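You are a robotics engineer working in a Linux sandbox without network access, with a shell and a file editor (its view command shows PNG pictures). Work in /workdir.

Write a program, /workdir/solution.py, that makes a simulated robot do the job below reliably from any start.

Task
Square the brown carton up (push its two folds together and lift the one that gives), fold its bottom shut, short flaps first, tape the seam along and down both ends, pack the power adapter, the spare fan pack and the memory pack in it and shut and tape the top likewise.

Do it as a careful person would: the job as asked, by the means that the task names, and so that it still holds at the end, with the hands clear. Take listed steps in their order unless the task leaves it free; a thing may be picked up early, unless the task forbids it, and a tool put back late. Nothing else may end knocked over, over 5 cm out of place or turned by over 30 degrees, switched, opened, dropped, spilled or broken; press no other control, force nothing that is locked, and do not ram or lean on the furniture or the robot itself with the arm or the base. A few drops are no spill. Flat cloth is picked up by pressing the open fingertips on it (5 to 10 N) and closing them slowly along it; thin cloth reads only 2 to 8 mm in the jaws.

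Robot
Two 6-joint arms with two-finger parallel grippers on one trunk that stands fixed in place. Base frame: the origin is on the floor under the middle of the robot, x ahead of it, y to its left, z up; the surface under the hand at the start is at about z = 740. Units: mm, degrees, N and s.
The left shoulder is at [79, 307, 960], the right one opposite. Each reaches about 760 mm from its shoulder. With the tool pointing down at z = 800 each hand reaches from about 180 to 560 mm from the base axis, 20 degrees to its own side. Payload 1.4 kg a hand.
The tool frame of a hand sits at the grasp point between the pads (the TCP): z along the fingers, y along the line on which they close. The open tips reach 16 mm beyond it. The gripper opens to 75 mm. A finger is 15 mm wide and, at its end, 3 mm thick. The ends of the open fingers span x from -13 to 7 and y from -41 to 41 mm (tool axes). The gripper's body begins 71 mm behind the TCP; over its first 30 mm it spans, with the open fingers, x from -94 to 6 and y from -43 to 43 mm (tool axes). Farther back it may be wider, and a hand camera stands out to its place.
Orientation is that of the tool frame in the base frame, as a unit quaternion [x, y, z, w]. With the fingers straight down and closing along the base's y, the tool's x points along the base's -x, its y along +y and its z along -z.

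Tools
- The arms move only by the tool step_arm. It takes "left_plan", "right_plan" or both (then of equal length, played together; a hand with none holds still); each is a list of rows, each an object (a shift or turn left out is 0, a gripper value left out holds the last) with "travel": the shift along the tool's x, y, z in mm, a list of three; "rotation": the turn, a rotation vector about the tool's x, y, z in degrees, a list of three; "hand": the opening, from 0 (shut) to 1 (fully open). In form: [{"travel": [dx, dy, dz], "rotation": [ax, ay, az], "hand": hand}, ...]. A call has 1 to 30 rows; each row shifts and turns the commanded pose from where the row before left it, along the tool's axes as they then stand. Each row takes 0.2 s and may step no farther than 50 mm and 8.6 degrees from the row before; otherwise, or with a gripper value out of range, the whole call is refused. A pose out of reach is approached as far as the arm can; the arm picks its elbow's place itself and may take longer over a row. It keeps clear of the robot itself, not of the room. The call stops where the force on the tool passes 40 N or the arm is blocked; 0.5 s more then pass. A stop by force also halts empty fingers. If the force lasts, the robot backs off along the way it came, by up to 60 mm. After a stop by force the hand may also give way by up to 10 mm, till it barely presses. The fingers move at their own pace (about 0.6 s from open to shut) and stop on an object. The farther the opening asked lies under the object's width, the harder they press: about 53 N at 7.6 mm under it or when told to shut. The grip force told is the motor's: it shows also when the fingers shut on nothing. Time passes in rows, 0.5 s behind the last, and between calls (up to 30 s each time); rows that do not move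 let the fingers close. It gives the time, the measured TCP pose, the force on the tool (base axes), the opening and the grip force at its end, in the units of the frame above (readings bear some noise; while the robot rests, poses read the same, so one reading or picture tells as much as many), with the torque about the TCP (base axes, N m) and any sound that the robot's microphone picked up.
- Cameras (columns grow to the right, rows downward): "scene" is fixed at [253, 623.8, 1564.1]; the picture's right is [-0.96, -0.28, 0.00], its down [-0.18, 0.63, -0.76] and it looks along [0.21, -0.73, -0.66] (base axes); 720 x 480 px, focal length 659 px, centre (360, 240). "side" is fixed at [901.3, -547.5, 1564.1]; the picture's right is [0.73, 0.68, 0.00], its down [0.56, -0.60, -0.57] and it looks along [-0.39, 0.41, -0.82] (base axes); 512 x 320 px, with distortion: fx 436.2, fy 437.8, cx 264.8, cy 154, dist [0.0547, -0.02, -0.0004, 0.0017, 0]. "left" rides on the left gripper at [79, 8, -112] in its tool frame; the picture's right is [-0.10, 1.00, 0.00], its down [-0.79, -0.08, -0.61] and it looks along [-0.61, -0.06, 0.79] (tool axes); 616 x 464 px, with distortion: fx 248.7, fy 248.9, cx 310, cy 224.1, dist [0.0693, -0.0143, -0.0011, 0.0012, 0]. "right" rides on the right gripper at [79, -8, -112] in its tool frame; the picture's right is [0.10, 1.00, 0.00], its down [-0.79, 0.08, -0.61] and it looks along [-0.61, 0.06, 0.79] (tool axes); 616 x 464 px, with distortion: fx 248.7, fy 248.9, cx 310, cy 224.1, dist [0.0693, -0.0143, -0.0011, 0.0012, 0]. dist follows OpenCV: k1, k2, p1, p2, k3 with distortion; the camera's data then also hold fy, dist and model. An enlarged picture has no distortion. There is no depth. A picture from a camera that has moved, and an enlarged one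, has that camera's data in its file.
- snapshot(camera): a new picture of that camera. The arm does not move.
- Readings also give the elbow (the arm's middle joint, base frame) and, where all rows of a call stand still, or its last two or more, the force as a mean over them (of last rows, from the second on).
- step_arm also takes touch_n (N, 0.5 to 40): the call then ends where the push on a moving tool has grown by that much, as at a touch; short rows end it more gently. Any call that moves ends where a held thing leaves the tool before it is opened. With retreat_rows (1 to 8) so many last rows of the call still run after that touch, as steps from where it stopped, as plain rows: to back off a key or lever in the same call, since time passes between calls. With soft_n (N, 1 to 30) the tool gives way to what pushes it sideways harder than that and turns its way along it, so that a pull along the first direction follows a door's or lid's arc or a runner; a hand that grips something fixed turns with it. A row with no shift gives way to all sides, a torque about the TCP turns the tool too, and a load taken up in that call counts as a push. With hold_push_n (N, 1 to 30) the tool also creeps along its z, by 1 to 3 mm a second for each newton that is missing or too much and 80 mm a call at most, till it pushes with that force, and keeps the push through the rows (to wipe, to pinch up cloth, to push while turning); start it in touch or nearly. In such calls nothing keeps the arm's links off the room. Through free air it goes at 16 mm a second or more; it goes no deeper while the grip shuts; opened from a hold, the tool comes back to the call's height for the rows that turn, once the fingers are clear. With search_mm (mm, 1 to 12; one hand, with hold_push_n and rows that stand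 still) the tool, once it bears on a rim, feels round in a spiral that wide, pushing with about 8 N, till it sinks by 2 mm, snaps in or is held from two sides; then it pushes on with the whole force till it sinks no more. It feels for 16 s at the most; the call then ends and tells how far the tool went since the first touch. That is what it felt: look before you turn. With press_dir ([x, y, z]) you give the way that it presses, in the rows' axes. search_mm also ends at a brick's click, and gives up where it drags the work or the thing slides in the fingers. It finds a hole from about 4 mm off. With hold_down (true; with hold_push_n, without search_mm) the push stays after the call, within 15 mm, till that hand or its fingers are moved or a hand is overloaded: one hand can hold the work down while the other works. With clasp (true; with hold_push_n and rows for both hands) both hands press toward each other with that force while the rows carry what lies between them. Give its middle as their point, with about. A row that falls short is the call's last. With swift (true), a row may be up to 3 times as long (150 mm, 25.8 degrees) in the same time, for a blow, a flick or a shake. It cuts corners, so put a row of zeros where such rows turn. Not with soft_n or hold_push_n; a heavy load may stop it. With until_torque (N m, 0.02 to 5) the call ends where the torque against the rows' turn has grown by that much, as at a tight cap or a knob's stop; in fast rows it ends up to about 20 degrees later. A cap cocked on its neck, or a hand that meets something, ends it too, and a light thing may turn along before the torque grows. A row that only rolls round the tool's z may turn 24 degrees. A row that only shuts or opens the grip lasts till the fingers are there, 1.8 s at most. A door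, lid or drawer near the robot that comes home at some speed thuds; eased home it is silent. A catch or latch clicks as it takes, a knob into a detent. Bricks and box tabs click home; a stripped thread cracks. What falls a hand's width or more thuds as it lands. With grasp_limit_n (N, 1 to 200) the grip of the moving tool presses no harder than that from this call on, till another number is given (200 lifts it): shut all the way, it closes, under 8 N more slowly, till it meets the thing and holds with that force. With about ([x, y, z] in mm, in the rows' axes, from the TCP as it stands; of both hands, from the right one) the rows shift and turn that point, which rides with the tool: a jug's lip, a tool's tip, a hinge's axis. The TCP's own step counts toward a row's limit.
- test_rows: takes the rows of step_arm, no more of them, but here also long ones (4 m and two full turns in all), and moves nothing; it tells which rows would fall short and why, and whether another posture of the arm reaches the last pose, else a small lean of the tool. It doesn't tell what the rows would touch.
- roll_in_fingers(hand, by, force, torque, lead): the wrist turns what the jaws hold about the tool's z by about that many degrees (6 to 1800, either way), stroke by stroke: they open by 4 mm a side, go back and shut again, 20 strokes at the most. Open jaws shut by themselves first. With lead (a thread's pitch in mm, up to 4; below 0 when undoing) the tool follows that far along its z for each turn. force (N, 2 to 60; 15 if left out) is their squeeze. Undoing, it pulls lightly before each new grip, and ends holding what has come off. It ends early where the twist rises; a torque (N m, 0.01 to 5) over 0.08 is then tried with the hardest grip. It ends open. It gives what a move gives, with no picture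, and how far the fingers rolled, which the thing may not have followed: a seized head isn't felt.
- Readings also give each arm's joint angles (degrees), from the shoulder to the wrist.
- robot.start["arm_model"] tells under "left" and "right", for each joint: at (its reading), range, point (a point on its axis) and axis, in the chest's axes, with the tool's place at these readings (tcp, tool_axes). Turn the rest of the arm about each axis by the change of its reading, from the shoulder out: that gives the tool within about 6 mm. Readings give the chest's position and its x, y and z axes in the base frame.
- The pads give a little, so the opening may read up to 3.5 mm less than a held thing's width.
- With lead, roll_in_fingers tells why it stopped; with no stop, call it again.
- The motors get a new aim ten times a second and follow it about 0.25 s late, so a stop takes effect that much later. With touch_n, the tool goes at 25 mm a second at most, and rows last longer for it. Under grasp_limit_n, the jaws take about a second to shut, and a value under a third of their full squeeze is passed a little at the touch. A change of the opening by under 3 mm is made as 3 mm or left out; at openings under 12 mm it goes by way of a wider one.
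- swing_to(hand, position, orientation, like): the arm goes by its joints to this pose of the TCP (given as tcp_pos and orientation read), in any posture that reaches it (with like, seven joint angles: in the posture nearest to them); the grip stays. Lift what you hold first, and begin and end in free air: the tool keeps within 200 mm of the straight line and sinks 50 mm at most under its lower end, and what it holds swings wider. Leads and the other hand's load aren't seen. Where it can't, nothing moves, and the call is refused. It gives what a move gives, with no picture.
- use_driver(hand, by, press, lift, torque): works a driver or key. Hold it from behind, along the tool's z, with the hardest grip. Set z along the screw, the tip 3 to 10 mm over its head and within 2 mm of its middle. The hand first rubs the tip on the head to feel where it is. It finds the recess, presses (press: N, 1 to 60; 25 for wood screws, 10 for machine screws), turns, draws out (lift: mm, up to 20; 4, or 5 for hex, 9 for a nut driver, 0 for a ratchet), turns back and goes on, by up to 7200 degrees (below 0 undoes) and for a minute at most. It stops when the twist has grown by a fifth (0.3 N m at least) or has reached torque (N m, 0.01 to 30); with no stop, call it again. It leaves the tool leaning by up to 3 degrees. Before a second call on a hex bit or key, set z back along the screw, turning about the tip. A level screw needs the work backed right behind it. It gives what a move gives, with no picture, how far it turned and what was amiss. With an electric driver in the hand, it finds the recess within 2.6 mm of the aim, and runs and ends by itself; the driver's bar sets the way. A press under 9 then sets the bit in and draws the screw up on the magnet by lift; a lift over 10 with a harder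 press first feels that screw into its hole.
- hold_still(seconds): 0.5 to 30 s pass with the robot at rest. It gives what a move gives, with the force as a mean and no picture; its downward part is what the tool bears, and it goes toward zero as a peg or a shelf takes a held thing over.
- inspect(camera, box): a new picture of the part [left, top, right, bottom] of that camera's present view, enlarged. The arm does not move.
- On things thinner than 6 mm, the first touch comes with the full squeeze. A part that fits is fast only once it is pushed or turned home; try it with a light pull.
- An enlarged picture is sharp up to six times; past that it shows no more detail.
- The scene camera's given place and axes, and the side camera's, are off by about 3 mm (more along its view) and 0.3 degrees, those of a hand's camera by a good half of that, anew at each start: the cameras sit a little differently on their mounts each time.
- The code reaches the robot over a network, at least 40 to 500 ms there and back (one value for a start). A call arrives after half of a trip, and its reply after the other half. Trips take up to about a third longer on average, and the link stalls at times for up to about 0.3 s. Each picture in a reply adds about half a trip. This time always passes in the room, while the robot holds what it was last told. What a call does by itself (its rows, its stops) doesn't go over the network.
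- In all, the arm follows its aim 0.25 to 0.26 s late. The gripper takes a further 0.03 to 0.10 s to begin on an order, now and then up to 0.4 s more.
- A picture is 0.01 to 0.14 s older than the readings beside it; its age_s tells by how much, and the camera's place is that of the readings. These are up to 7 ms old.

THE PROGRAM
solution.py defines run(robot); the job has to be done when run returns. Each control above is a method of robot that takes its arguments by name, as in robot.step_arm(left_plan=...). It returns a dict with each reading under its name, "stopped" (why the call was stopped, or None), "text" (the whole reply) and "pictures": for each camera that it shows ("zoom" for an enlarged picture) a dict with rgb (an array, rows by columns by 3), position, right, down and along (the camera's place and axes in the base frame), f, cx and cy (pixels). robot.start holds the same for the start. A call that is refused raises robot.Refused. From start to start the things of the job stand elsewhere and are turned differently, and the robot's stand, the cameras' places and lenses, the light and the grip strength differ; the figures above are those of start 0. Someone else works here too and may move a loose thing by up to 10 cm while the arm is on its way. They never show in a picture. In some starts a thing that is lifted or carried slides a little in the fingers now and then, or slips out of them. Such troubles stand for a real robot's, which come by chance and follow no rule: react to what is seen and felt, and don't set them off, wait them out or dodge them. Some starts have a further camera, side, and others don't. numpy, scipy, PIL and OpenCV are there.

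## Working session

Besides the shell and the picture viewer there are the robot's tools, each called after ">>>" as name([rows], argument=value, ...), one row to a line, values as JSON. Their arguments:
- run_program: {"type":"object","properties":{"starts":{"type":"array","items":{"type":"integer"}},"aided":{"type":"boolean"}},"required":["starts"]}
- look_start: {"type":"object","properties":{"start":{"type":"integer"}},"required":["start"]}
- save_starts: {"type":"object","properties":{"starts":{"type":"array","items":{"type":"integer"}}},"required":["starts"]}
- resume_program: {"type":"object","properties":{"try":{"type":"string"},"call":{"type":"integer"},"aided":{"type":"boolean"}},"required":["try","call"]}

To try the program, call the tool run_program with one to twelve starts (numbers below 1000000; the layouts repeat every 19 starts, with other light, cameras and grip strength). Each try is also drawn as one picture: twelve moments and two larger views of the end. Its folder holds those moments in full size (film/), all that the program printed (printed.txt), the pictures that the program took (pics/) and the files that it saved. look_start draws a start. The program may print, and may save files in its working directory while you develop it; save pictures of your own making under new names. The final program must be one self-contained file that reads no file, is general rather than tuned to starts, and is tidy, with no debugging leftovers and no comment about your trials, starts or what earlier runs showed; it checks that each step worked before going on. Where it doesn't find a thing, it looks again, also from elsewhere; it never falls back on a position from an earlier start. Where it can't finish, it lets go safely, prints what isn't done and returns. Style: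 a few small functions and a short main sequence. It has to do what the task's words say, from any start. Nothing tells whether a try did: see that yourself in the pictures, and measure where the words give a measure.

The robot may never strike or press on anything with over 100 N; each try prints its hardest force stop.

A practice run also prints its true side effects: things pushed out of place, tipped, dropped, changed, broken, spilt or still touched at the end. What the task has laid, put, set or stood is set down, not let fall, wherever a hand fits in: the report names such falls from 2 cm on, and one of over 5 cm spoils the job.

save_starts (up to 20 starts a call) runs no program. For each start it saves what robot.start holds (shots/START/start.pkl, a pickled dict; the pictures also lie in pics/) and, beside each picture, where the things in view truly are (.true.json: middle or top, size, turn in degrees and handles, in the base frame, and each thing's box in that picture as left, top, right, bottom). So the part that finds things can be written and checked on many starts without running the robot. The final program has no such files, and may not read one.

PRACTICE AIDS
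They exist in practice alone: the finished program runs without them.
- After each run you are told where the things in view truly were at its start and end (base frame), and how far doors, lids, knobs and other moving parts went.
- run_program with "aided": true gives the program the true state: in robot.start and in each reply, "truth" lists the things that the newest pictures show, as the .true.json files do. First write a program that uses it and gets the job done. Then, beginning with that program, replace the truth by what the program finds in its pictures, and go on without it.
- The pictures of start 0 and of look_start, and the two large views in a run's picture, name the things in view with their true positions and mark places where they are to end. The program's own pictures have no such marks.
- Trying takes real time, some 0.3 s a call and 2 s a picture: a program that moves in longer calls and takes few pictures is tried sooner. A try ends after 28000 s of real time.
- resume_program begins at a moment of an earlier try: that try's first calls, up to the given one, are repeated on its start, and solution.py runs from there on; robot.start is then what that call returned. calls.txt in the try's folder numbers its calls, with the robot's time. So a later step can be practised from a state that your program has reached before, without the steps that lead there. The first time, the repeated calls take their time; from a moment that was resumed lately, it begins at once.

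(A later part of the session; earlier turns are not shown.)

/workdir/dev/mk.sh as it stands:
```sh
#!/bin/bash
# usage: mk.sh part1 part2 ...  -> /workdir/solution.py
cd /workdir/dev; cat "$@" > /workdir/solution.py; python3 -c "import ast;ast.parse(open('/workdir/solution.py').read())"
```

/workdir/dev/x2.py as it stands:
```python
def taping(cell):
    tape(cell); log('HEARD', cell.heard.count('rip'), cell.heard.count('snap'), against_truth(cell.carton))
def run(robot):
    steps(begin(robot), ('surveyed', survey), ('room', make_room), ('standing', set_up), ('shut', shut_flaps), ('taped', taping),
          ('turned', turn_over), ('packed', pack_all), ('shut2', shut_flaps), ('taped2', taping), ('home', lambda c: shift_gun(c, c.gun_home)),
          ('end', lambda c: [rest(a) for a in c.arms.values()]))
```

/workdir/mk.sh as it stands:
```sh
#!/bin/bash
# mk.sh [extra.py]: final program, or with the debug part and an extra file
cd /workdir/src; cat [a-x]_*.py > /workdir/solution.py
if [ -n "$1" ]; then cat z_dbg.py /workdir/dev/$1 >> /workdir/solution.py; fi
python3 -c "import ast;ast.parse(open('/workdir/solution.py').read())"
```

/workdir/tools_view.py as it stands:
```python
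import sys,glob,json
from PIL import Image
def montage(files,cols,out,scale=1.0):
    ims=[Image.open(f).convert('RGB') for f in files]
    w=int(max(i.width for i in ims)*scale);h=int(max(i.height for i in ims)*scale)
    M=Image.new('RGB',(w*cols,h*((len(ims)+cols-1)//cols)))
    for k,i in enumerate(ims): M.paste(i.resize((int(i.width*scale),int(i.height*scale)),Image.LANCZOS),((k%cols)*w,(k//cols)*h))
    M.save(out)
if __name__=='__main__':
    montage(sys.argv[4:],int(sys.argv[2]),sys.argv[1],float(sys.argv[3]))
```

```bash
cd /workdir && cat src/d_cell.py src/e_look.py src/f_square.py
```

```text
# ---------------------------------------------------------------- the work cell

TOP = 748.0
FOUND = np.array([20, 20, 0.7, 0.4, 0.4, 10])
ROLLER = np.array([141.5, -50.5, 0])
BOARD_SHAPE = [block((-180, y, -1), (180, y + 220, 0)) for y in (-440, -220, 0, 220)]
GUN_SHAPE = [drum(36, 9, 54, -24, 26), drum(*ROLLER[:2], 12, -24, 24, 8),
             np.vstack([block((-152, -29, -13), (-23, -7, 14)), block((-152, -26, -16), (-23, -10, 17))])]
PACKS = (('fan pack', blue_colours, (85, 56, 26)), ('power adapter', black_colours, (108, 46, 30)), ('memory pack', green_colours, (92, 44, 20)))


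class Cell:
    """The robot and the things before it."""

    def __init__(self, robot):
        self.robot, self.last, self.heard, self.gun_home = robot, robot.start, '', None
        self.dice = np.random.default_rng(0)
        self.arms = {name: Arm(self, name) for name in SIDE}
        self.left, self.right, self.scene = self.arms['left'], self.arms['right'], SceneCamera()
        self.board = Thing(self, 'board', board_colours, BOARD_SHAPE, range(-12, 13, 4))
        self.carton = Carton(self)
        self.gun = Thing(self, 'tape gun', gun_colours, GUN_SHAPE, range(0, 360, 12), 5.2, (20, -5, -3))
        self.packs = [Thing(self, name, colours, [CORNERS * size / 2], range(0, 180, 15), 1.0) for name, colours, size in PACKS]
        self.belief = Belief()
        for eye in (self.left, self.right, self.scene):
            self.belief.reset(eye, eye.SPREAD)
        for thing in [self.board, self.carton, self.gun] + self.packs:
            self.belief.reset(thing, np.r_[FOUND, np.full(len(thing.values), 2.0)])

    def play(self, paths, widths, **options):
        """Run equally long paths of joint angles, one set a row. A stop is trouble, unless it only tells that jaws ran empty as meant."""
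        first = 0
        while first < len(next(iter(paths.values()))):
            plans = {arm.name + '_plan': arm.rows(path[first:first + 30], widths.get(arm)) for arm, path in paths.items()}
            self.last = self.robot.step_arm(**plans, **options)
            self.heard += ''.join(line for line in self.last['text'].splitlines() if 'heard' in line)
            stop, short = self.last['stopped'], [arm for arm in paths if f'{arm.name} hand out of reach' in self.last['text']]
            for arm in self.arms.values() if stop else short:
                arm.follow_reading()
            emptied = re.search(r'row (\d+).*left the tool', stop or '')
            if emptied and not any(arm.held for arm in paths):
                first += int(emptied[1]) - 1
            elif stop or short:
                raise Trouble(f'a move was stopped: {stop or "out of reach"}')
            else:
                first += 30

    def move(self, goals, step=30.0, turn=7.0, widths=None, **options):
        """Move one or both hands straight through the poses given for them."""
        paths = {arm: [arm.aim] for arm in goals}
        for poses in zip(*goals.values()):
            legs = [(path, path[-1], T) for path, T in zip(paths.values(), poses)]
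            rows = int(max(rows_between(A, B, step, turn) for _, A, B in legs)) + 1
            for path, A, B in legs:
                path += [between(A, B, (k + 1) / rows) for k in range(rows)]
        self.play({arm: arm.joints(np.array(path[1:])) for arm, path in paths.items()}, widths or {}, **options)

    def loose_things(self):
        held = [arm.held for arm in self.arms.values()]
        return [thing for thing in [self.carton, self.gun] + self.packs if thing.place is not None and thing not in held]

    def obstacles(self, but=()):
        """Boxes round the table, the robot's stand, the card that leans behind the board, and the things."""
        boxes = [box_around(np.eye(4), points) for points in (block((-500, -2000, 0), (2000, 2000, TOP)), BEAM, POLE)]
        if self.board.place is not None:
            boxes.append(box_around(self.board.place @ pose((197, 0, 0), rot(Y, 24)), block((0, -600, -50), (300, 600, 380))))
        return boxes + [thing.box() for thing in self.loose_things() if thing not in but]

    def on_board(self, points, margin):
        if self.board.place is None:
            return np.ones(np.shape(points)[:-1], bool)
        return (np.abs(apply(inv(self.board.place), points)[..., :2]) < (180 - margin, 440 - margin)).all(-1)

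    def view(self, eye):
        self.last = {**self.last, **self.robot.snapshot(camera=eye.name)}
        return self.prepared(eye, self.last['pictures'][eye.name])

    def prepared(self, eye, picture):
        """The view of a picture, with the robot marked in it and the board's colour taken from it."""
        view = View(eye, picture)
        view.hide(BEAM, 2)
        for arm in self.arms.values():
            view.hide_arm(arm)
            if arm.held is not None:
                arm.held.place = arm.place @ inv(arm.hold)
        view.inside = view.free
        return view

    def single_out(self, view, thing):
        view.free = view.inside.copy()
        for other in [self.carton, self.gun] + self.packs:
            if other is not thing and other.place is not None:
                view.hide(apply(other.place, other.skin()), 3)
        if self.board.place is not None:
            spots = np.stack(np.meshgrid(np.arange(-160, 161, 16), np.arange(-420, 421, 20), 0), -1)[:, :, 0]
            pixels = view.project(apply(self.board.place, spots))
            colours = sample(view.rgb, pixels)[sample(view.free, pixels) > 0.99]
            if len(colours) > 10:
                view.ground = commonest(colours)

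    def see(self, view, thing, near=None, reach=160):
        """Measure a thing in a view, and search round about if it is not clearly where it was believed.

        Returns how far off the thing may still be, as seen from that camera: without bound if it was not seen."""
        self.single_out(view, thing)
        guesses = [] if thing.place is None else [(thing.place, thing.values)] + thing.guesses
        best = self.belief.best_fit(view, thing, guesses)
        if reach and (best is None or thing.guesses and best[0].share < 0.92):
            before = self.belief.covariance.copy()
            self.belief.loosen(thing, FOUND)
            best = self.belief.best_fit(view, thing, guesses[:len(guesses) * (best is not None)] + [
                (T, values) for place, values in guesses or [(near, thing.values)]
                for T in likely_places(view, thing, place if near is None or thing.guesses else near, values, reach)]) or best
            if best is None:
                self.belief.covariance = before
        if best is None:
            return math.inf
        (fit, thing.place, thing.values), thing.guesses = best, []
        self.belief.update(view, thing, fit)
        x, y, *_, yaw = np.diag(fit.covariance)[:6]
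        return math.sqrt(x + y + yaw * (thing.radius / 57) ** 2)


# ---------------------------------------------------------------- looking for things

TURNS = np.array([rot(Z, way) @ rot(Y, lean) @ rot(Z, roll - way) @ DOWN for lean in range(0, 76, 15)
                  for way in np.linspace(0, 360, 1 + lean // 3, endpoint=False) for roll in range(0, 360, 20)])
SIGHT = unit((-0.22, 0, 1))
LYING = np.array([[0, 0, -1.0], [1, 0, 0], [0, -1, 0]])
SURE = 4.0
PUSHED = (8, 8, 0.5, 0.3, 0.3, 4)


def viewpoint(arm, thing, target, distance, tried=(), along=None):
    """Joint angles from which the hand's camera has a free view of the target: near by, but unlike those tried."""
    T = pose(target, TURNS) @ pose(-distance * SIGHT - (79, 0, -112))
    q = arm.joints(T)
    T, q = T[joint_margin(q) > 8], q[joint_margin(q) > 8]
    eyes = apply(T, (79, 0, -112))
    rays = np.linspace(eyes, target, 10)[:-1]
    others, radii = arm.other.balls(arm.other.q)
    gaps = [(cdist(rays.reshape(-1, 3), others) - radii - 40).min(1).reshape(rays.shape[:-1])]
    gaps += [box_gap(rays, box) - 15 for box in arm.cell.obstacles(but=[thing])[1:]]
    cost = np.linalg.norm((q - arm.order) * LEVERS, axis=1) + 30 * np.maximum(-np.min(gaps, (0, 1)), 0)
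    cost += 100 * np.maximum(35 - arm.clearance(q), 0)
    cost += 2500 * (1 - (target - eyes) / distance @ unit(-Z if along is None else along))
    for earlier in tried:
        cost += 15 * np.maximum(80 - np.linalg.norm((q - earlier) * (1, 1, 1, 1, 1.5, 0.6), axis=1), 0)
    if len(q) == 0:
        raise Trouble(f'the {arm.name} hand cannot get a view of the {thing.name}')
    return q[cost.argmin()]


def lying_at(thing, x, y, yaw=0.0):
    return flat_pose(x, y, TOP + (29 if thing is thing.cell.gun else thing.skin()[:, 2].max()), yaw)


def find(arm, thing, distance=260, along=None, sure=SURE):
    """Look with a hand's camera, from one place after another, till the thing's place is known well. Returns the last view."""
    cell, tried = arm.cell, []
    cell.belief.loosen(thing, PUSHED)
    spots = itertools.cycle(SIDE[arm.name] * np.array([(70, 320, 0), (-40, 300, 0), (0, 0, 0), (0, -250, 0)]))
    for attempt in range(8):
        near, away = thing.place, distance + 20 * attempt
        if near is None or (attempt > 3 and thing is not cell.carton):
            near, away = lying_at(thing, *apply(cell.board.place, next(spots))[:2]), 420
        tried.append(viewpoint(arm, thing, near[:3, 3], away, tried, along))
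        arm.go(arm.tool(tried[-1]))
        view = cell.view(arm)
        doubt = cell.see(view, thing, near, 280)
        spot_packs(cell, view, near)
        if doubt < sure:
            return view
        if attempt % 2:
            cell.see(cell.view(cell.scene), thing, near, 450)
    raise Trouble(f'the {thing.name} is not found')


def spot_packs(cell, view, near):
    """Search a view for the packs whose places are not known."""
    for pack in cell.packs:
        if pack.place is None:
            cell.see(view, pack, lying_at(pack, *near[:2, 3]), 480)


def glance(thing, *eyes):
    """Measure a thing anew with cameras that stay where they are. Tells whether one of them saw it."""
    cell = thing.cell
    cell.belief.loosen(thing, PUSHED)
    return min(cell.see(cell.view(eye), thing) for eye in eyes) < 2.5 * SURE


def approach(thing, width, goals):
    """Bring hands to the places that goals() gives by a thing, and follow the thing if it has been moved meanwhile."""
    cell = thing.cell
    for _ in range(4):
        before, arms = apply(thing.place, thing.skin()), goals()
        for arm, T in arms.items():
            arm.go(T, None if arm.held else width)
        if not glance(thing, cell.scene, *arms):
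            find(next(iter(arms)), thing)
        elif np.linalg.norm(apply(thing.place, thing.skin()) - before, axis=1).max() < 15:
            return
    raise Trouble(f'the {thing.name} is not seen from near by')


def rest(arm, width=None):
    arm.go(pose((290, 400 * SIDE[arm.name], 990), rot(Z, 20 * SIDE[arm.name]) @ DOWN), width)


def find_flat_carton(cell):
    """Search the table before the robot with the scene camera, then with the hands' cameras."""
    near, tried = pose((450, -150, TOP + 6), LYING), []
    view = cell.prepared(cell.scene, cell.last['pictures']['scene'])
    for arm in (cell.right, cell.left) * 3:
        if cell.see(view, cell.carton, near, 350) < 10:
            return
        tried.append(viewpoint(arm, cell.carton, near[:3, 3], 420, tried))
        arm.go(arm.tool(tried[-1]))
        view = cell.view(arm)
        if cell.see(view, cell.carton, near, 350) > 10:
            rest(arm)
            view = cell.view(cell.scene)
    raise Trouble('the carton is not found')


def calibrate(arm, looks=4):
    """Look at the flat carton from many sides, which shows the errors of the arm's readings."""
    cell, tried, seen = arm.cell, [], 0
    while seen < looks:
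        if len(tried) > 2 * looks:
            raise Trouble(f'the {arm.name} camera does not see the carton')
        tried.append(viewpoint(arm, cell.carton, cell.carton.place[:3, 3], 340, tried, (0.3, -0.3 * SIDE[arm.name], -1)))
        arm.go(arm.tool(tried[-1]))
        view = cell.view(arm)
        seen += cell.see(view, cell.carton) < SURE
        cell.see(view, cell.board)
        spot_packs(cell, view, cell.board.place)


def survey(cell):
    find_flat_carton(cell)
    cell.board.place = flat_pose(*cell.carton.place[:2, 3], TOP, 0)
    cell.belief.reset(cell.board, (40, 40, 0.5, 0.1, 0.1, 4))
    for arm in (cell.left, cell.right):
        rest(arm)
    view = cell.view(cell.scene)
    cell.see(view, cell.board)
    cell.see(view, cell.gun, lying_at(cell.gun, *cell.board.place[:2, 3]), 480)
    spot_packs(cell, view, cell.board.place)
    for arm, things in ((cell.right, [cell.gun]), (cell.left, cell.packs)):
        calibrate(arm)
        for thing in things:
            find(arm, thing, 300, sure=1.5 * SURE)
        rest(arm)


# ---------------------------------------------------------------- squaring the carton and standing it up

STANDING, UPRIGHT = TOP + 121, TOP + 47


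def touch(arm, frame, R, point, force=(0, 0, 0)):
    """The aim with which the finger tips push with a force at a point. The tool's axes R, point and force are in a frame."""
    return arm.pushing(arm.eased(frame @ tip_at(point, R)), frame[:3, :3] @ force, (0, 0, 12))


def under(carton):
    """Level frame on the board under the middle of the wall on which the carton lies; y runs to the left along that wall."""
    skew = carton.values[0]
    x, y, _ = apply(carton.place, (75 * sin(skew), 75 * cos(skew), 0))
    return flat_pose(x, y, TOP, heading(carton.place) - 90)


def expect_skews(carton, wall, *skews):
    guesses = [(wall @ pose((0, 0, 3.5), LYING) @ pose((-75 * sin(s), -75 * cos(s), 0)), np.r_[s, np.zeros(8)]) for s in skews]
    carton.expect(np.r_[8, 12, 3, 0.4, 0.4, 4, 8, np.full(8, 2.0)], *guesses)


def at_left_fold(arm, wall, opened, force=0.0, off=0.0, lift=0.0):
    """The left finger at its fold. With its tip on the board, it first leans so as to meet the fold at the height of the crease."""
    lean = np.interp(opened, (35, 80), (33, 43))
    return touch(arm, wall, aim((0.22, -sin(lean), -cos(lean)), -X), (-5, 112.5 + off, 1.5 + lift), (0, -0.75 * force, -min(3 + 0.35 * force, 9)))


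def at_right_fold(arm, wall, lean, opened, force=0.0, off=0.0, lift=0.0):
    """The right finger's flank at its fold, when the wall below that fold has risen by this angle.

    Near square the finger leans over the fold and presses down too, so that the carton does not slide when the left one leaves."""
    lean, depth = np.interp(opened, (50, 85), (lean, -35)), np.interp(opened, (2, 45), (8.5, 15))
    slope, down = max(opened, 90 - lean, 90), np.interp(opened, (2, 5, 70, 90, 105, 130), (2, 0, 0, 7, 7, 4)) * (force > 0)
    point = np.array([-5, -110 - 150 * cos(opened), 3.5 + 150 * sin(opened) + lift])
    point += depth * np.array([0, cos(slope), -sin(slope)]) - (4 + off) * np.array([0, sin(slope), cos(slope)])
    return touch(arm, wall, aim((0.15, sin(lean), -cos(lean)), -X), point, (0, force, -down))


def push_folds(cell, lean, force):
    """The left finger stands at the left fold; the right one pushes the right fold toward it and lifts it as it gives.

    As the creases spring back, it goes on well past square."""
    left, right, carton = cell.left, cell.right, cell.carton
    start = np.clip(90 - carton.values[0], 2, 90)
    approach(carton, 0, lambda: {left: at_left_fold(left, under(carton), start, 0, 20, 70),
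                                 right: at_right_fold(right, under(carton), lean, start, 0, 20, 70)})
    wall = under(carton)
    expect_skews(carton, wall, 0, 15, 30, 55, 88)

    def push(*stages, off=0, lift=0):
        cell.move({left: [at_left_fold(left, wall, *stage, off, lift) for stage in stages],
                   right: [at_right_fold(right, wall, lean, *stage, off, lift) for stage in stages]}, step=8, turn=4)
    push((start, 0), off=14)
    if start < 20:
        push((start, 4), (start, 9), *[(max(a, start), force) for a in (5, 12, 24)], (35, 0.7 * force), (45, 0.4 * force))
        if np.linalg.norm(left.tip - right.tip) > 360:
            push((20, 6), (2, 5), (2, 0))
            push((2, 0), off=15, lift=60)
            return
    push(*[(a, 3) for a in np.linspace(max(start, 55), 94, 5)])
    left.move(at_left_fold(left, wall, 94, 0, 8, 8), at_left_fold(left, wall, 94, 0, 150, 130), step=20)
    right.move(*[at_right_fold(right, wall, lean, a, 2.5) for a in np.linspace(100, 138, 6)], step=8)
    right.stay(15)
    right.move(*[at_right_fold(right, wall, lean, a) for a in np.linspace(138, 80, 8)], step=8)
    right.move(at_right_fold(right, wall, lean, 80, 0, 20, 60))


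def station(cell):
    """Where the carton is to stand while it is shut and taped: on the board and within easy reach of both hands."""
    x, y, _ = cell.board.place[:3, 3]
    ahead, aside = max(x - 470, 0), np.clip(-290 - y, 0, 45)
    return flat_pose(400 + ahead - 0.4 * aside, -130 + 0.55 * ahead - aside, STANDING, 133)


def flap_grip(arm, carton, goal):
    """The easiest hold on the upper flap of the lying carton, the hand's place before that flap, and its place once it has bent it up."""
    def grip(slant, bend):
        hold, hinge = tip_at((0, -76.7, 88), aim(-cos(slant) * Z - sin(slant) * X, X - Z)), pose((0, -76.7, 45.5))
        bent = carton.place @ hinge @ pose(R=rot(X, bend)) @ inv(hinge) @ hold
        return hold, pose(carton.place[:3, :3] @ (45, 0, 72) - 10 * Z) @ bent, bent

    def ease(grip):
        hold, before, bent = grip
        way = [before, bent, between(raised(bent, 80), raised(goal @ hold, 50), 0.5), goal @ hold]
        return min(joint_margin(arm.joints(np.array(way))).min(), 12) - 0.3 * angle(-bent[2, 2], 1) - 0.1 * abs(angle(-hold[0, 2], -hold[2, 2]) - 52)
    return max((grip(slant, bend) for slant in range(20, 71, 8) for bend in (20, 27, 35, 45)), key=ease)


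def stand_up(cell):
    """Lift the carton by its upper flap and stand it at the station with its bottom upward."""
    arm, carton, goal = cell.left, cell.carton, station(cell)
    approach(carton, 60, lambda: {arm: flap_grip(arm, carton, goal)[1]})
    hold, before, bent = flap_grip(arm, carton, goal)
    arm.move(raised(bent, -15), step=12)
    carton.expect(np.r_[8, 8, 3, 2, 2, 5, 6, np.full(8, 4.0)],
                  *[(place, np.r_[skew, carton.values[1:]]) for place in (goal, carton.place) for skew in (2, 15, 30)])
    arm.move(bent, width=0, step=4, grasp_limit_n=40)
    arm.stay(4)
    if not 1.5 < arm.width < 7:
        arm.stay(4, 60)
        arm.move(before, step=15)
        raise Trouble('the flap is not gripped')
    arm.held, arm.hold = carton, hold
    hanging = bent @ inv(hold)
    hanging[2, 3] = TOP + 195
    arm.move(*[between(hanging, raised(goal, 60), t) @ hold for t in np.linspace(0, 1, 5)], step=12, turn=4)
    arm.move(raised(goal, -1) @ hold, step=6)
    arm.held = None
    arm.stay(4, 40)
    arm.move(goal @ pose((45, 0, 72)) @ hold, step=15)
    cell.belief.reset(carton, np.r_[8, 8, 0.7, 0.6, 0.6, 5, 6, np.full(8, 4.0)])
    look_over(cell)


def look_over(cell):
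    """Measure the carton anew, from the side that shows its skew if it lies."""
    lying = abs(cell.carton.place[2, 2]) < 0.5
    return find(cell.left, cell.carton, *((340, (1, -0.4, -1), 0.7 * SURE) if lying else (380, (0.5, -0.6, -1))))


def set_up(cell):
    carton, pushes = cell.carton, iter(((3, 22), (0, 24), (3, 24), (6, 25), (-3, 26), (3, 27), (8, 27), (0, 27)))
    while abs(carton.place[2, 2]) < 0.5:
        push = next(pushes, None)
        if push is None:
            raise Trouble('the carton does not stay square and stand')
        if carton.values[0] < 3:
            stand_up(cell)
        else:
            push_folds(cell, *push)
            rest(cell.right)
            look_over(cell)
```

```bash
cd /workdir && cat src/g_flaps.py src/h_pack.py src/i_tape.py
```

```text
# ---------------------------------------------------------------- shutting the flaps

def at(arm, R, point, force=(0, 0, 0)):
    """As touch, in the carton's frame."""
    carton = arm.cell.carton
    return touch(arm, carton.place, R, point + X * point[1] * sin(carton.values[0]), force)


def expect_flaps(carton, *choices):
    """After work on the upper flaps: their angles are near one of these sets, and the carton may have slid."""
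    guesses = [(carton.place, np.r_[carton.values[0], flaps, carton.values[5:]]) for flaps in (*choices, carton.values[1:5])]
    carton.expect(np.r_[6, 6, 0.7, 0.6, 0.6, 3, 3, np.full(4, 10.0), np.full(4, 2.0)], *guesses)


def wedge(arm, R, out, fold, along, slope=41, inset=22, lean=22):
    """The aim that holds a flap at an angle by a steep push on its edge, which does not shift the light carton.

    out is the way that the flap's wall faces; slope is that of the finger's flank, inset how far the tip lies past the edge."""
    hinge, spring = (111.75 * out + 41.5 * Z, 240) if out[0] else (76.7 * out + 45.5 * Z, 420)
    flank, lean = max(fold, slope), np.clip(90 - fold, 0, lean)
    point = hinge + 76 * (Z * cos(fold) - out * sin(fold)) + along * np.abs(np.cross(out, Z))
    point += inset * (out * sin(flank) - Z * cos(flank)) + 4 * (out * cos(flank) + Z * sin(flank))
    force = spring * np.clip(0.4 + fold / 25, 0, 1) / ((76 if fold < slope else 76 - inset) * max(sin(fold + lean), 0.3))
    return at(arm, R, point, -force * (out * sin(lean) + Z * cos(lean)))


def fold_short(cell, out):
    arm, R = cell.right, aim(0.47 * out + (0, -0.05, -1), Y)
    approach(cell.carton, 0, lambda: {arm: at(arm, R, 130 * out + (0, 15, 165))})
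    arm.move(at(arm, R, 132 * out + (0, 15, 105)), step=15)
    arm.move(*[wedge(arm, R, out, fold, 15) for fold in np.arange(0, 91, 7.5)], step=8)
    arm.move(wedge(arm, R, out, 70, 15), at(arm, R, 100 * out + (0, 15, 100)), at(arm, R, 105 * out + (0, 15, 160)), step=15)


def crease_left_flap(cell):
    """Push the left flap down into the carton and pinch it against its wall, so that it springs back no further than level."""
    arm, R = cell.right, aim(-Z, Y)

    def jaws(x, z, force=0):
        return at(arm, R, (x, 22, z), (0, 0, -force))
    approach(cell.carton, 75, lambda: {arm: jaws(125, 160)})
    arm.move(jaws(125, 105), step=15)
    arm.move(jaws(120, 90), jaws(102, 72, 2), jaws(98, 58, 3), jaws(96, 45, 4), jaws(96, 5, 4), step=8)
    for width in (45, 10):
        arm.move(*[jaws(116 - width / 2, 3, 4)] * 4, step=4, width=width, grasp_limit_n=30)
    arm.move(*[jaws(96, 10)] * 3, step=8, width=75)
    arm.move(jaws(96, 50), jaws(100, 155), step=12)


def fold_long(cell, out):
    """The left finger folds a long flap down and stays on it. Returns the poses by which it leaves."""
    arm, R = cell.left, aim(0.45 * out + (-0.8, 0, -0.42), -Z)
    folds = [wedge(arm, R, out, fold, 55, 58, 20, 16) for fold in np.arange(0, 91, 7.5)]
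    arm.go(at(arm, R, 97 * out + (65, 0, 165)), 0)
    arm.move(at(arm, R, 99 * out + (55, 0, 125)), step=15)
    arm.move(*folds, step=8)
    return folds[8], at(arm, R, 50 * out + (55, 0, 115)), at(arm, R, 40 * out + (100, 0, 155))


def fold_long_flaps(cell):
    """While the left finger folds each long flap, the right one holds down the flap that was folded before it."""
    left, right, carton, R = cell.left, cell.right, cell.carton, aim((0, -0.3, -1), Y)
    look_over(cell)
    approach(carton, 0, lambda: {right: at(right, R, (-95, -22, 160))})
    right.move(at(right, R, (-95, -22, 110)), step=15)
    right.move(*[wedge(right, R, -X, fold, -22, 0, 18) for fold in (40, 60, 80, 95)], step=8)
    leaving = fold_long(cell, Y)
    expect_flaps(carton, (90, 85, 50, 50), (90, 85, 50, carton.values[4]))
    right.move(at(right, R, (-60, -22, 70)), at(right, R, (-60, 25, 70)), wedge(right, R, Y, 90, -60, 0, 24), step=10)
    left.move(*leaving, step=10)
    left.move(*fold_long(cell, -Y), step=10)
    right.move(at(right, R, (-60, 38, 75)), at(right, R, (-60, 50, 150)), step=10)


def shut_flaps(cell):
    """Fold the short flaps, then the long ones over them. These stay ajar till they are taped."""
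    carton = cell.carton
    rest(cell.left)
    for _ in range(9):
        left, right, *long = carton.values[1:5]
        if min(long) > 38:
            return
        if left < 15:
            fold_short(cell, X)
            expect_flaps(carton, (30, right, *long))
        elif left < 80:
            crease_left_flap(cell)
            expect_flaps(carton, (90, right, *long))
        elif right < 28:
            fold_short(cell, -X)
            expect_flaps(carton, (left, 45, *long))
        else:
            fold_long_flaps(cell)
        if not glance(carton, cell.scene, cell.right):
            find(cell.right, carton, 380, (0.3, 0.8, -1))
    raise Trouble('the flaps do not stay folded')


# ---------------------------------------------------------------- carrying things, and packing

SLANTS = ((0, 0), (0, 10), (0, -10), (0.5, -16), (-0.5, 16), (0.6, -24), (-0.6, 24))
BERTHS = {'fan pack': (-29, 0, -20), 'power adapter': (37, 0, 20), 'memory pack': (-22, 26, -12)}


def room_at(arm, thing, T, more=()):
    """What the joints and the open hand have to spare at these poses by a thing, and above them. Below 0 it won't do."""
    q, above = arm.joints(T), arm.joints(raised(T, 60))
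    gap = arm.clearance(q, 75, [*arm.cell.obstacles(but=[thing])[1:], *more])
    return np.minimum(np.minimum(joint_margin(q), joint_margin(above)) - 4, gap - 2)


def take(arm, thing, choose_hold, width, thickness, force):
    """Grip a thing that lies on the board, by the hold that choose_hold() gives, and lift it a little."""
    approach(thing, width, lambda: {arm: raised(thing.place @ choose_hold(), 60)})
    hold = choose_hold()
    T = thing.place @ hold
    arm.move(raised(T, 38), step=15)
    arm.move(T, step=8)
    arm.stay(8, 0, grasp_limit_n=force)
    if not -5 < arm.width - thickness < 4 + 25 * abs(hold[0, 1]):
        arm.stay(4, width)
        arm.move(raised(T, 60), step=12)
        raise Trouble(f'the {thing.name} is not gripped')
    arm.held, arm.hold, arm.source = thing, hold, thing.place
    arm.move(raised(T, 15), step=6, turn=4)


def let_go(arm, width):
    thing, arm.held = arm.held, None
    thing.expect(np.r_[4, 4, 1, 0.4, 0.4, 3], (arm.place @ inv(arm.hold), thing.values))
    arm.stay(5, width)


def put(arm, place, width):
    """Lay what a hand holds on the board."""
    thing, T = arm.held, place @ arm.hold
    arm.move(raised(T, 15), step=15, turn=4)
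    arm.move(raised(T, -1), step=5)
    let_go(arm, width)
    thing.place = lying_at(thing, *thing.place[:2, 3], heading(thing.place))
    arm.move(raised(T, 60), step=15)


def put_back(arm):
    arm.go(raised(arm.source @ arm.hold, 60))
    put(arm, arm.source, min(arm.width + 30, 75))


def size_of(pack):
    return 2 * pack.skin().max(0)


def pack_holds(pack, leans=(42, 45), slants=((0, 0),)):
    """Holds across a pack, with the fingers leaning along it. For more reach they may be tilted across it and swung aside."""
    length, width, height = size_of(pack)
    return np.array([pose((0, 0, max((width / 2 + 14) * abs(sin(tilt * height)) - 3, 0)), rot(Z, end + swing) @ rot(X, tilt * height))
                     @ pose((12 if swing else 40 - length / 2, 0, 5 - height / 2 + 16 * cos(a)), aim((-sin(a), 0, -cos(a)), X))
                     for tilt, swing in slants for a in leans for end in (0, 180)])


def shifting_holds(arm, pack):
    """The plainest holds by which a hand can take a pack where it lies."""
    holds = pack_holds(pack, (8, 16, 0, 24, -8, 32, -16, 40, -24, 46), SLANTS)
    return holds[room_at(arm, pack, pack.place @ holds) > 0][:16]


def best_hold(arm, pack, holds, *places):
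    """The first of the holds that leaves most to spare at all these places."""
    room = np.min([room_at(arm, pack, place @ holds) for place in places], 0) if len(holds) else [-1]
    if max(room) < 0:
        raise Trouble(f'the {pack.name} lies where it cannot be gripped')
    return holds[np.argmax(np.minimum(room, 6))]


def packable(pack, place):
    """Whether the left hand can take a pack from there as it must go into the carton."""
    carton = box_around(station(pack.cell), CORNERS * (120, 90, 121))
    return room_at(pack.cell.left, pack, place @ pack_holds(pack), [carton]).max() > 3


def in_the_way(pack, places):
    """How far a pack at these places would reach in where the carton is to be opened, or to be stood and turned over."""
    cell, carton = pack.cell, pack.cell.carton
    zones = [box_around(station(cell), block((-135, -115, -400), (135, 150, 0)))]
    if abs(carton.place[2, 2]) < 0.5:
        zones.append(box_around(under(carton), block((-125, -330, -200), (125, 165, 200))))
    rim = np.vstack([pack.skin(), pack.skin() * (0, 1, 1)])
    return -np.min([box_gap(apply(places, rim), zone).min(-1) for zone in zones], 0)


def parking(arm, pack):
    """The best free place to which a hand can shift a pack, to be packed from there; or None."""
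    cell, here, holds = pack.cell, pack.place, shifting_holds(arm, pack)
    x, y, turn = (a.ravel() for a in np.meshgrid(np.arange(-150, 151, 25), np.arange(60, 411, 25), np.arange(-90, 91, 15)))
    places = flat_pose(x + cell.board.place[0, 3], y + cell.board.place[1, 3], here[2, 3], heading(here) + turn)
    corners = apply(places, np.vstack([pack.skin() * (a, 1, 1) for a in (1, 0.4, 0)]))
    gaps = np.min([box_gap(corners, box).min(-1) for box in cell.obstacles(but=[pack])[1:]], 0)
    spare = joint_margin(cell.left.joints(places[:, None] @ pack_holds(pack))).max(1)
    cost = np.linalg.norm(places[:, :2, 3] - here[:2, 3], axis=1) + np.abs(turn) + 6 * np.maximum(45 - gaps, 0)
    cost += 6 * np.maximum(45 - spare, 0) + 30 * np.maximum(in_the_way(pack, places) + 12, 0) * (arm is cell.left)
    allowed = (gaps > 15) & cell.on_board(corners, -12).all(-1) & (joint_margin(arm.joints(places[:, None] @ holds)) > 8).any(1)
    best = [k for k in sorted(np.flatnonzero(allowed), key=cost.__getitem__)[:150] if room_at(arm, pack, places[k] @ holds).max() > 3]
    return places[min(best, key=lambda k: cost[k] + 250 * (not packable(pack, places[k])))] if best else None


def park(pack):
    """Shift a pack to a better place, if a hand can. Tells whether one could."""
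    cell, width = pack.cell, size_of(pack)[1]
    for arm in (cell.left, cell.right):
        place = parking(arm, pack)
        if place is not None:
            take(arm, pack, lambda: best_hold(arm, pack, shifting_holds(arm, pack), pack.place, place), width + 25, width, 18)
            arm.move(raised(pack.place @ arm.hold, 48), raised(place @ arm.hold, 48), step=20, turn=5)
            put(arm, place, width + 25)
            rest(cell.right)
            find(cell.left, pack, 280)
            return True
    return False


def make_room(cell):
    """Shift the packs that lie in the carton's way or beyond the left hand's reach."""
    for _ in range(6):
        if not any(park(pack) for pack in cell.packs if in_the_way(pack, pack.place) > 0 or len(shifting_holds(cell.left, pack)) == 0):
            return


def stow(cell, pack):
    """Lay a pack in the open carton, well away from the left flap. The hand goes in aslant, with its camera."""
    arm, carton = cell.left, cell.carton
    (length, width, height), (side, floor, tilt) = size_of(pack), BERTHS[pack.name]
    take(arm, pack, lambda: best_hold(arm, pack, pack_holds(pack), pack.place), width + 25, width, 18)
    berth = pose((length / 2 - 101, side, floor - 41 + (height * cos(tilt) + width * abs(sin(tilt))) / 2), rot(X, tilt))
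    inside = berth @ pose(R=rot(Z, 180 * (arm.hold[0, 0] < 0))) @ arm.hold
    way = [pose((x, y, z), inside[:3, :3]) for x, y, z in ((40, side / 2, 160), (-10, side / 2, 130), (-52, side / 2, 98), (-58, side, floor + 15))]
    arm.move(raised(arm.aim, 40), step=15)
    approach(carton, None, lambda: {arm: carton.place @ way[0]})
    arm.move(*[carton.place @ T for T in way[1:]], step=12)
    arm.move(carton.place @ inside, step=6)
    let_go(arm, width + 12)
    pack.place = None
    arm.move(*[carton.place @ T for T in way[::-1]], step=12)


def lies_inside(pack):
    """Whether a look down into the carton shows the pack's colour there."""
    cell = pack.cell
    view = find(cell.left, cell.carton, 330, -Z, 2 * SURE)
    spots = np.stack(np.meshgrid(np.arange(-100, 101, 4), np.arange(-66, 67, 4), -15), -1)[:, :, 0]
    pixels = view.project(apply(cell.carton.place, spots))
    area = 16 * (sample(pack.colours(view)[1] * view.inside, pixels) > 0.6).sum()
    log('INSIDE', pack.name, round(area / np.prod(size_of(pack)[:2]), 2))
    return area > 0.12 * np.prod(size_of(pack)[:2])


def pack_all(cell):
    while cell.packs:
        pack = cell.packs[0]
        if pack.place is None and lies_inside(pack):
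            cell.packs.remove(pack)
            continue
        find(cell.left, pack, 280)
        for _ in range(3):
            if not packable(pack, pack.place):
                park(pack)
        stow(cell, pack)


# ---------------------------------------------------------------- taping

def gun_holds(leans, side):
    return np.array([tip_at((-50, -17.5, -14), aim((sin(a), 0, -cos(a)), side * X)) for a in leans])


TURNING_HOLDS, WORKING_HOLD = gun_holds((25, 15, 33, 40), -1), gun_holds([18], 1)


def shift_gun(cell, place):
    """Lay the gun in another place, by a hold that the wrist can reach however it lies."""
    arm, gun = cell.right, cell.gun
    take(arm, gun, lambda: best_hold(arm, gun, TURNING_HOLDS, gun.place, place), 55, 23, 200)
    put(arm, place, 55)
    find(arm, gun, 300)


def handy_place(cell):
    """The nearest place for the gun from which the right hand can take it in the hold for taping."""
    arm, gun, here = cell.right, cell.gun, cell.gun.place
    x, y, turn = (a.ravel() for a in np.meshgrid(np.arange(-120, 31, 15), np.arange(-40, 61, 20), np.arange(0, 91, 6)))
    places = flat_pose(here[0, 3] + x, here[1, 3] + y, here[2, 3], heading(here) + turn)
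    skin = apply(places, gun.skin())
    gaps = np.min([box_gap(skin, box).min(-1) for box in cell.obstacles(but=[gun])[1:]], 0)
    room = np.minimum(room_at(arm, gun, places @ WORKING_HOLD[0]), np.max([room_at(arm, gun, places @ hold) for hold in TURNING_HOLDS], 0))
    cost = np.hypot(x, y) + turn + 15 * np.maximum(10 - room, 0) + 5 * np.maximum(60 - gaps, 0) + 500 * ~cell.on_board(places[:, :3, 3], 70)
    return places[cost.argmin()]


def take_gun(cell):
    arm, gun = cell.right, cell.gun
    find(arm, gun, 300)
    if cell.gun_home is None:
        cell.gun_home = gun.place
    if room_at(arm, gun, gun.place @ WORKING_HOLD).max() < 2:
        shift_gun(cell, handy_place(cell))
    take(arm, gun, lambda: best_hold(arm, gun, WORKING_HOLD, gun.place), 55, 23, 200)
    arm.move(raised(arm.aim, 45), step=12)


def roller_at(arm, point, nose, force=(0, 0, 0)):
    """The aim with which the gun's roller pushes at a point of the carton's frame, with the gun's nose down by an angle."""
    C, R = arm.cell.carton.place, rot(Z, 180) @ rot(Y, nose) @ rot(X, 90)
    return arm.pushing(C @ pose(point - R @ ROLLER, R) @ arm.hold, C[:3, :3] @ force, apply(inv(arm.hold), ROLLER))


def hold_long_flaps(cell):
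    """The left fingers straddle the seam near its end and press both long flaps shut. The gun waits by the other end."""
    arm, R = cell.left, aim((-1, 0, -1.2), -Z)
    approach(cell.carton, 72, lambda: {arm: at(arm, R, (70, 0, 145)), cell.right: roller_at(cell.right, (-175, 0, 40), 96)})
    arm.move(at(arm, R, (68, 0, 95)), at(arm, R, (68, 0, 70), (0, 0, -4)), step=10)
    arm.move(*[at(arm, R, (68, 0, 52), (0, 0, -5))] * 3, step=6, width=42)
    arm.hold_down(16)
    if apply(inv(cell.carton.place), arm.tip)[2] > 59:
        raise Trouble('the long flaps do not shut')


def lay_tape(cell):
    """Roll the tape up the right end, along the seam and down the left end, and cut it there."""
    left, right, aside = cell.left, cell.right, 0.0
    low = -18 if cell.carton.place[2, 3] > UPRIGHT + 30 else -3

    def roll(*legs):
        nonlocal aside
        for x, z, nose, push, press in legs:
            right.move(roller_at(right, (x, aside, z), nose, (push, 0, -press)), step=5, turn=3)
            off = apply(inv(cell.carton.place) @ right.place @ inv(right.hold), ROLLER)[1]
            aside = np.clip(aside - 0.6 * off, -12, 12)
    roll((-150, low, 96, 0, 0), (-136, low, 96, 0, 0), (-123, low, 96, 4, 0), (-123, 18, 96, 5, 0), (-123, 43, 96, 5, 0), (-125, 50, 96, 0, 0),
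         (-122, 66, 88, 0, 0), (-104, 66, 80, 0, 0), (-102, 58, 76, 0, 5), (-80, 58, 71, 1, 8), (-55, 58, 66, 1, 8))
    R = aim((-0.62, 0.67, -0.41), -Z)
    left.lift_off(at(left, aim((-1, 0, -1.2), -Z), (100, -20, 90)))
    left.move(at(left, R, (75, -90, 90)), width=0)
    left.move(at(left, R, (55, -58, 70)), at(left, R, (55, -56, 47), (0, 0, -4)), step=10)
    left.hold_down(12)
    roll(*[(x, 58, 60 - x / 10, 1.5, 8) for x in (-25, 5, 35, 65, 95)], (108, 58, 46, 1, 4), (136, 44, 40, 0, 0), (133, 30, 24, 0, 0),
         (122, 30, 24, -4, 0), (122, 10, 24, -4, 0), *[(123, low - 3, nose, -3.5, 0) for nose in (24, 42, 60)], (160, low, 58, 0, 0))
    left.lift_off(at(left, R, (65, -110, 100)))


def tape_shows(arm):
    """Whether the tape stands out from the card on this hand's half of the seam and down that end."""
    carton, end = arm.cell.carton, SIDE[arm.name]
    view = find(arm, carton, 340, carton.place[:3, :3] @ (-end, 0, -1), 2 * SURE)
    spots = np.array([(end * x, 0, 47.5) for x in range(0, 101, 20)] + [(end * 113.5, 0, z) for z in (36, 24, 12)])
    tints = [np.log(sample(view.rgb, view.project(apply(carton.place, spots + y * Y))[None])[0] + 8) for y in (-36, -13, 13, 36)]
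    contrast = np.linalg.norm(tints[1] + tints[2] - tints[0] - tints[3], axis=1) / 2
    return contrast


def tape(cell):
    left, right, carton = cell.left, cell.right, cell.carton
    rest(left)
    take_gun(cell)
    hold_long_flaps(cell)
    cell.heard = ''
    expect_flaps(carton, (90, 90, 90, 90))
    lay_tape(cell)
    rest(left)
    right.move(roller_at(right, (170, 0, 110), 60), step=15, turn=4)
    put_back(right)
    for arm in (right, left):
        log('TAPE', arm.name, ints(100 * tape_shows(arm)))
        rest(arm)


# ---------------------------------------------------------------- turning the carton over

def turn_over(cell):
    """Clasp the carton between two finger tips near its front wall, lift it so that it swings round, and lay it on its taped end."""
    left, right, carton = cell.left, cell.right, cell.carton
    axes = {left: aim((-1, 0, -1), Y), right: rot(X, -58) @ aim((sin(38), 0, -cos(38)), -Y)}

    def tips(frame, gap, y, height, force=0):
        return {arm: touch(arm, frame, R, (SIDE[arm.name] * gap, y, height - 121), (-SIDE[arm.name] * force, 0, force / 16)) for arm, R in axes.items()}

    def both(*stages, step=6):
        poses = [tips(frame, *stage) for stage in stages]
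        cell.move({arm: [stage[arm] for stage in poses] for arm in axes}, step=step)
    approach(carton, 0, lambda: tips(carton.place, 160, 55, 105))
    frame = carton.place
    edge = 70 + np.clip((inv(frame) @ station(cell))[1, 3] - 10, -60, 30)
    both((114, 55, 95), (114, 55, 95, 8))
    both(*[(114, y, height, 8) for y, height in ((55, 110), (50, 125), (40, 140), (30, 155), (20, 170), (20, 185), (edge + 25, 172))])
    down = [((0, edge, -4) - rot(X, a) @ (0, -136.5, 71.5))[1:] for a in (108, 118, 130, 142, 155, 168, 180)]
    both(*[(114, y, height, 8) for y, height in down])
    y, height = down[-1]
    both((114, y, height + 4), (150, y, height + 12), (165, y, height + 60), step=8)
    values = np.r_[-carton.values[0], carton.values[[5, 6, 8, 7, 1, 2, 4, 3]]]
    carton.expect(np.r_[10, 12, 0.7, 0.6, 0.6, 5, 2, np.full(4, 6.0), np.full(4, 0.5)], (frame @ pose((0, edge - 84, UPRIGHT - STANDING)), values))
    rest(right)
    look_over(cell)
```

```bash
cd /workdir && cat src/z_dbg.py; cat ed.py; cat pics.sh; ls runs | tail -20
```

```text
# ================================================================ DEBUG (not in the final program)
import sys, builtins, glob, pickle, traceback, time
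from PIL import Image
np.set_printoptions(precision=1, suppress=True, linewidth=220)
_log = open('log.txt', 'w')
def log(*a):
    builtins.print(*a, file=_log, flush=True)
def print(*a):
    builtins.print(*a); log('PRINT', *a)
NAMES = {'fan pack': 'spare fan pack', 'power adapter': 'power adapter', 'memory pack': 'memory pack', 'tape gun': 'red tape gun', 'board': 'grey work board'}
class Counted:
    def __init__(self, robot, n=0):
        self._r, self.n, self.start, self.Refused = robot, n, robot.start, robot.Refused
    def __getattr__(self, k):
        f = getattr(self._r, k)
        def call(**a):
            self.n += 1
            r = f(**a)
            x = [l for l in r['text'].split('\n') if l and not l.startswith(('time', 'left_', 'right_', 'chest', 'left j', 'right j', 'taken', 'stops so', 'truth', 'picture', 'scene', 'left:', 'right:'))]
            if x and k == 'step_arm': log('      [%d]' % self.n, ' / '.join(x)[:200])
            return r
        return call
def ints(v): return ','.join('?' if x != x else str(int(round(x))) for x in v)
def truth(cell):
    return {t['name'].replace('brown carton ', ''): t for t in cell.last.get('truth') or []}
def carton_truth(cell):
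    T = truth(cell)
    if 'brown carton' not in T: return None
    Zs = [unit(T[k]['axis']) for k in ('left wall', 'right wall', 'back wall') if k in T]
    Xs = [s * unit(T[k]['axis']) for k, s in (('back bottom flap', -1), ('front bottom flap', 1), ('back top flap', 1), ('front top flap', -1)) if k in T]
    ws = [T[k]['now'] for k in ('left wall', 'right wall') if k in T] + [180 - T[k]['now'] for k in ('back wall',) if k in T]
    if not Zs or not Xs: return None
    R = aim(Zs[0], Xs[0]); w = np.mean(ws)
    C = pose(np.array(T['brown carton']['centre']) - 76.7 * R[:, 1] * sin(w) - 75 * R[:, 0] * cos(w), R)
    fl = [T.get(f'{a} {b} flap', {}).get('now', np.nan) for b in ('bottom', 'top') for a in ('left', 'right', 'front', 'back')]
    if R[2, 2] < -0.5:
        return C @ pose(R=rot(X, 180)), np.array([w - 90] + [fl[k] for k in (4, 5, 7, 6, 0, 1, 3, 2)])
    return C, np.array([90 - w] + fl)
def against_truth(thing):
    cell = thing.cell
    if thing.place is None: return 'unknown'
    if thing is cell.carton:
        t = carton_truth(cell)
        if t is None: return f'at {thing.place[:3, 3]} {thing.values.round()}'
        return f'err {ints(nudge_between(t[0], thing.place)[[0, 1, 2, 5]])} T {ints(t[1][:5])} E {ints(thing.values[:5])}'
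    t = truth(cell).get(NAMES[thing.name])
    if t is None: return f'at {thing.place[:3, 3]} y{heading(thing.place):.0f}'
    return f"err {ints(thing.place[:3, 3] - t['centre'])} {(heading(thing.place) - t['yaw'] + 45) % 90 - 45:.1f}"
_pics = [0]
def overlay(v, things, text=''):
    im = (v.rgb * (0.6 + 0.4 * v.inside[..., None])).astype(np.uint8).copy()
    for t in things:
        if t.place is None: continue
        parts = [apply(inv(v.place) @ t.place, p) for p in t.parts()]
        e, s, n = outline(v, parts, 5)
        for p in outline_pixels(v, parts, e, s): cv2.circle(im, (int(round(p[0])), int(round(p[1]))), 1, (255, 0, 255), -1)
    cv2.putText(im, text, (5, im.shape[0] - 8), 0, 0.7, (255, 255, 0), 2)
    return im
def state_of(cell):
    items = {i.name: i for i in [cell.left, cell.right, cell.scene, cell.board, cell.carton, cell.gun] + cell.packs}
    plain = lambda o: {k: v for k, v in o.__dict__.items() if k not in ('cell', 'colours', 'held', 'shape', 'yaws', 'robot', 'arms', 'left', 'right', 'scene', 'board', 'carton', 'gun', 'packs', 'belief')}
    d = dict(items={k: plain(v) for k, v in items.items()}, cell=plain(cell), cov=cell.belief.covariance, spans={k.name: v for k, v in cell.belief.spans.items()},
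             held={a.name: a.held and a.held.name for a in cell.arms.values()}, n=cell.robot.n)
    d['cell']['last'] = {k: v for k, v in cell.last.items() if k != 'pictures'}
    return d
def restore(cell, d):
    items = {i.name: i for i in [cell.left, cell.right, cell.scene, cell.board, cell.carton, cell.gun] + cell.packs}
    for k, v in d['items'].items(): items[k].__dict__.update(v)
    cell.__dict__.update(d['cell']); cell.belief.covariance = d['cov']; cell.belief.spans = {items[k]: v for k, v in d['spans'].items()}
    for k, v in d['held'].items(): cell.arms[k].held = v and items[v]
    cell.robot.n = d['n']
def checkpoint(cell, name):
    pickle.dump(state_of(cell), open(f'cp_{name}.pkl', 'wb')); log('CHECKPOINT', name, cell.robot.n, 't', cell.last['time'])
def begin(robot):
    cell = Cell(Counted(robot)); cell.stage = None
    if robot.start['time'] > 0:
        for f in sorted(glob.glob('/workdir/runs/*/cp_*.pkl'), reverse=True):
            d = pickle.load(open(f, 'rb')); l = d['cell']['last']
            if abs(l['time'] - robot.start['time']) < 3 and all(np.allclose(l[k], robot.start[k], atol=1.5) for k in ('left_tcp_pos', 'right_tcp_pos')):
                restore(cell, d); cell.stage = f.split('cp_')[1][:-4]; log('RESUMED', f); break
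        else: raise SystemExit('no checkpoint')
    return cell
def steps(cell, *pairs):
    names = [n for n, _ in pairs]
    try:
        for n, f in pairs[names.index(cell.stage) + 1 if cell.stage else 0:]:
            VERBOSE[0] = n != 'surveyed'; f(cell); checkpoint(cell, n)
    except Exception: log(''.join(l for l in traceback.format_exc().splitlines(True) if l.strip(' ~^\n')))
_see, _update, _prepared = Cell.see, Belief.update, Cell.prepared
def prepared(self, eye, picture):
    v = _prepared(self, eye, picture); v.picture = picture
    return v
def update(self, view, thing, fit):
    view.fit = fit; _update(self, view, thing, fit)
def see(self, view, thing, *a, **k):
    view.fit = None; before = pickle.dumps(dict(state=state_of(self), picture=view.picture, thing=thing.name, eye=view.eye.name, args=a, options=k))
    ok = _see(self, view, thing, *a, **k); _pics[0] += 1
    log(f'see{_pics[0]} {view.eye.name} {thing.name}', f'{view.fit.share:.2f}/{view.fit.count} d{ok:.1f} {against_truth(thing)}' if ok < 1e9 else 'NO')
    Image.fromarray(overlay(view, [thing], f'{_pics[0]} {thing.name} {ok:.1f}')).save(f's{_pics[0]:03d}.jpg', quality=88)
    if ok > 1e9 or KEEP: open(f's{_pics[0]:03d}.pkl', 'wb').write(before)
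    return ok
KEEP = True
Cell.see, Belief.update, Cell.prepared = see, update, prepared
def shot(cell, camera='scene', point=None, half=250):
    r = cell.robot.snapshot(camera=camera); p = r['pictures'][camera]
    if point is not None:
        v = View(cell.scene, p); u, w = v.project(np.array(point, float)); H, W = p['rgb'].shape[:2]
        a = min(half * p['f'] / np.linalg.norm(np.array(point) - p['position']), W / 2); b = a * H / W
        u, w = np.clip(u, a, W - a), np.clip(w, b, H - b)
        p = cell.robot.inspect(camera=camera, box=[int(u - a), int(w - b), int(u + a), int(w + b)])['pictures']['zoom']
    _pics[0] += 1; Image.fromarray(p['rgb']).save(f's{_pics[0]:03d}.jpg', quality=88); log(f'   shot{_pics[0]}')
VERBOSE = [False]
_play = Cell.play
def play(self, paths, widths, **options):
    try:
        return _play(self, paths, widths, **options)
    finally:
        if VERBOSE[0] and sys._getframe(1).f_code.co_name != 'go':
            t = carton_truth(self); C = t[0] if t else self.carton.place
            o = ''
            for a in paths:
                p = apply(inv(C) @ a.place @ inv(a.hold), ROLLER) if a.held is self.gun else apply(inv(C), a.tip)
                o += f' {a.name[0]} {ints(p)} F{ints(C[:3, :3].T @ a.force)}' + (f' w{a.width:.0f}' if a.width > 1 else '')
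            log(f'[{self.robot.n}]' + o, '|', '' if t is None else f'{ints(C[:3, 3])} y{heading(C):.0f} t{np.degrees(np.arccos(min(1, np.abs(C[2, :3]).max()))):.0f} ' + ints(t[1][:5]))
Cell.play = play
def sub(f, a, b):
    f = '/workdir/src/' + f if '/' not in f else f
    s = open(f).read(); assert s.count(a) == 1, (f, a[:60], s.count(a)); open(f, 'w').write(s.replace(a, b))
def func(f, name, text, indent=''):
    """Replace a whole def."""
    import re
    f = '/workdir/src/' + f
    L = open(f).read().split('\n')
    i = [k for k, l in enumerate(L) if l.startswith(f'{indent}def {name}(')]; assert len(i) == 1, (name, i); i = i[0]
    j = i + 1
    while j < len(L) and (L[j] == '' or L[j].startswith(indent + ' ')): j += 1
    while L[j - 1] == '': j -= 1
    L[i:j] = text.strip('\n').split('\n') if text.strip() else []
    open(f, 'w').write(re.sub(r'\n{4,}', '\n\n\n', '\n'.join(L)))
#!/bin/bash
# pics.sh start cols scale n1 n2 ...: montage of pictures of the newest try of that start
cd /workdir; d=$(ls -d runs/*start$1 | tail -1); c=$2; s=$3; shift 3; f=""
for n in "$@"; do f="$f $d/s$(printf %03d $n).jpg"; done
python3 tools_view.py v/a.png $c $s $f
062_start12
063_start12
064_start0
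064_start12
064_start17
065_start12
066_start0
066_start12
066_start17
066_start9
067_start12
068_start9
069_start0
069_start12
069_start17
069_start9
070_start12
070_start17
070_start9
071_start9
```

```bash
cd /workdir && ./mk.sh x2.py
```

```text
(no output)
```

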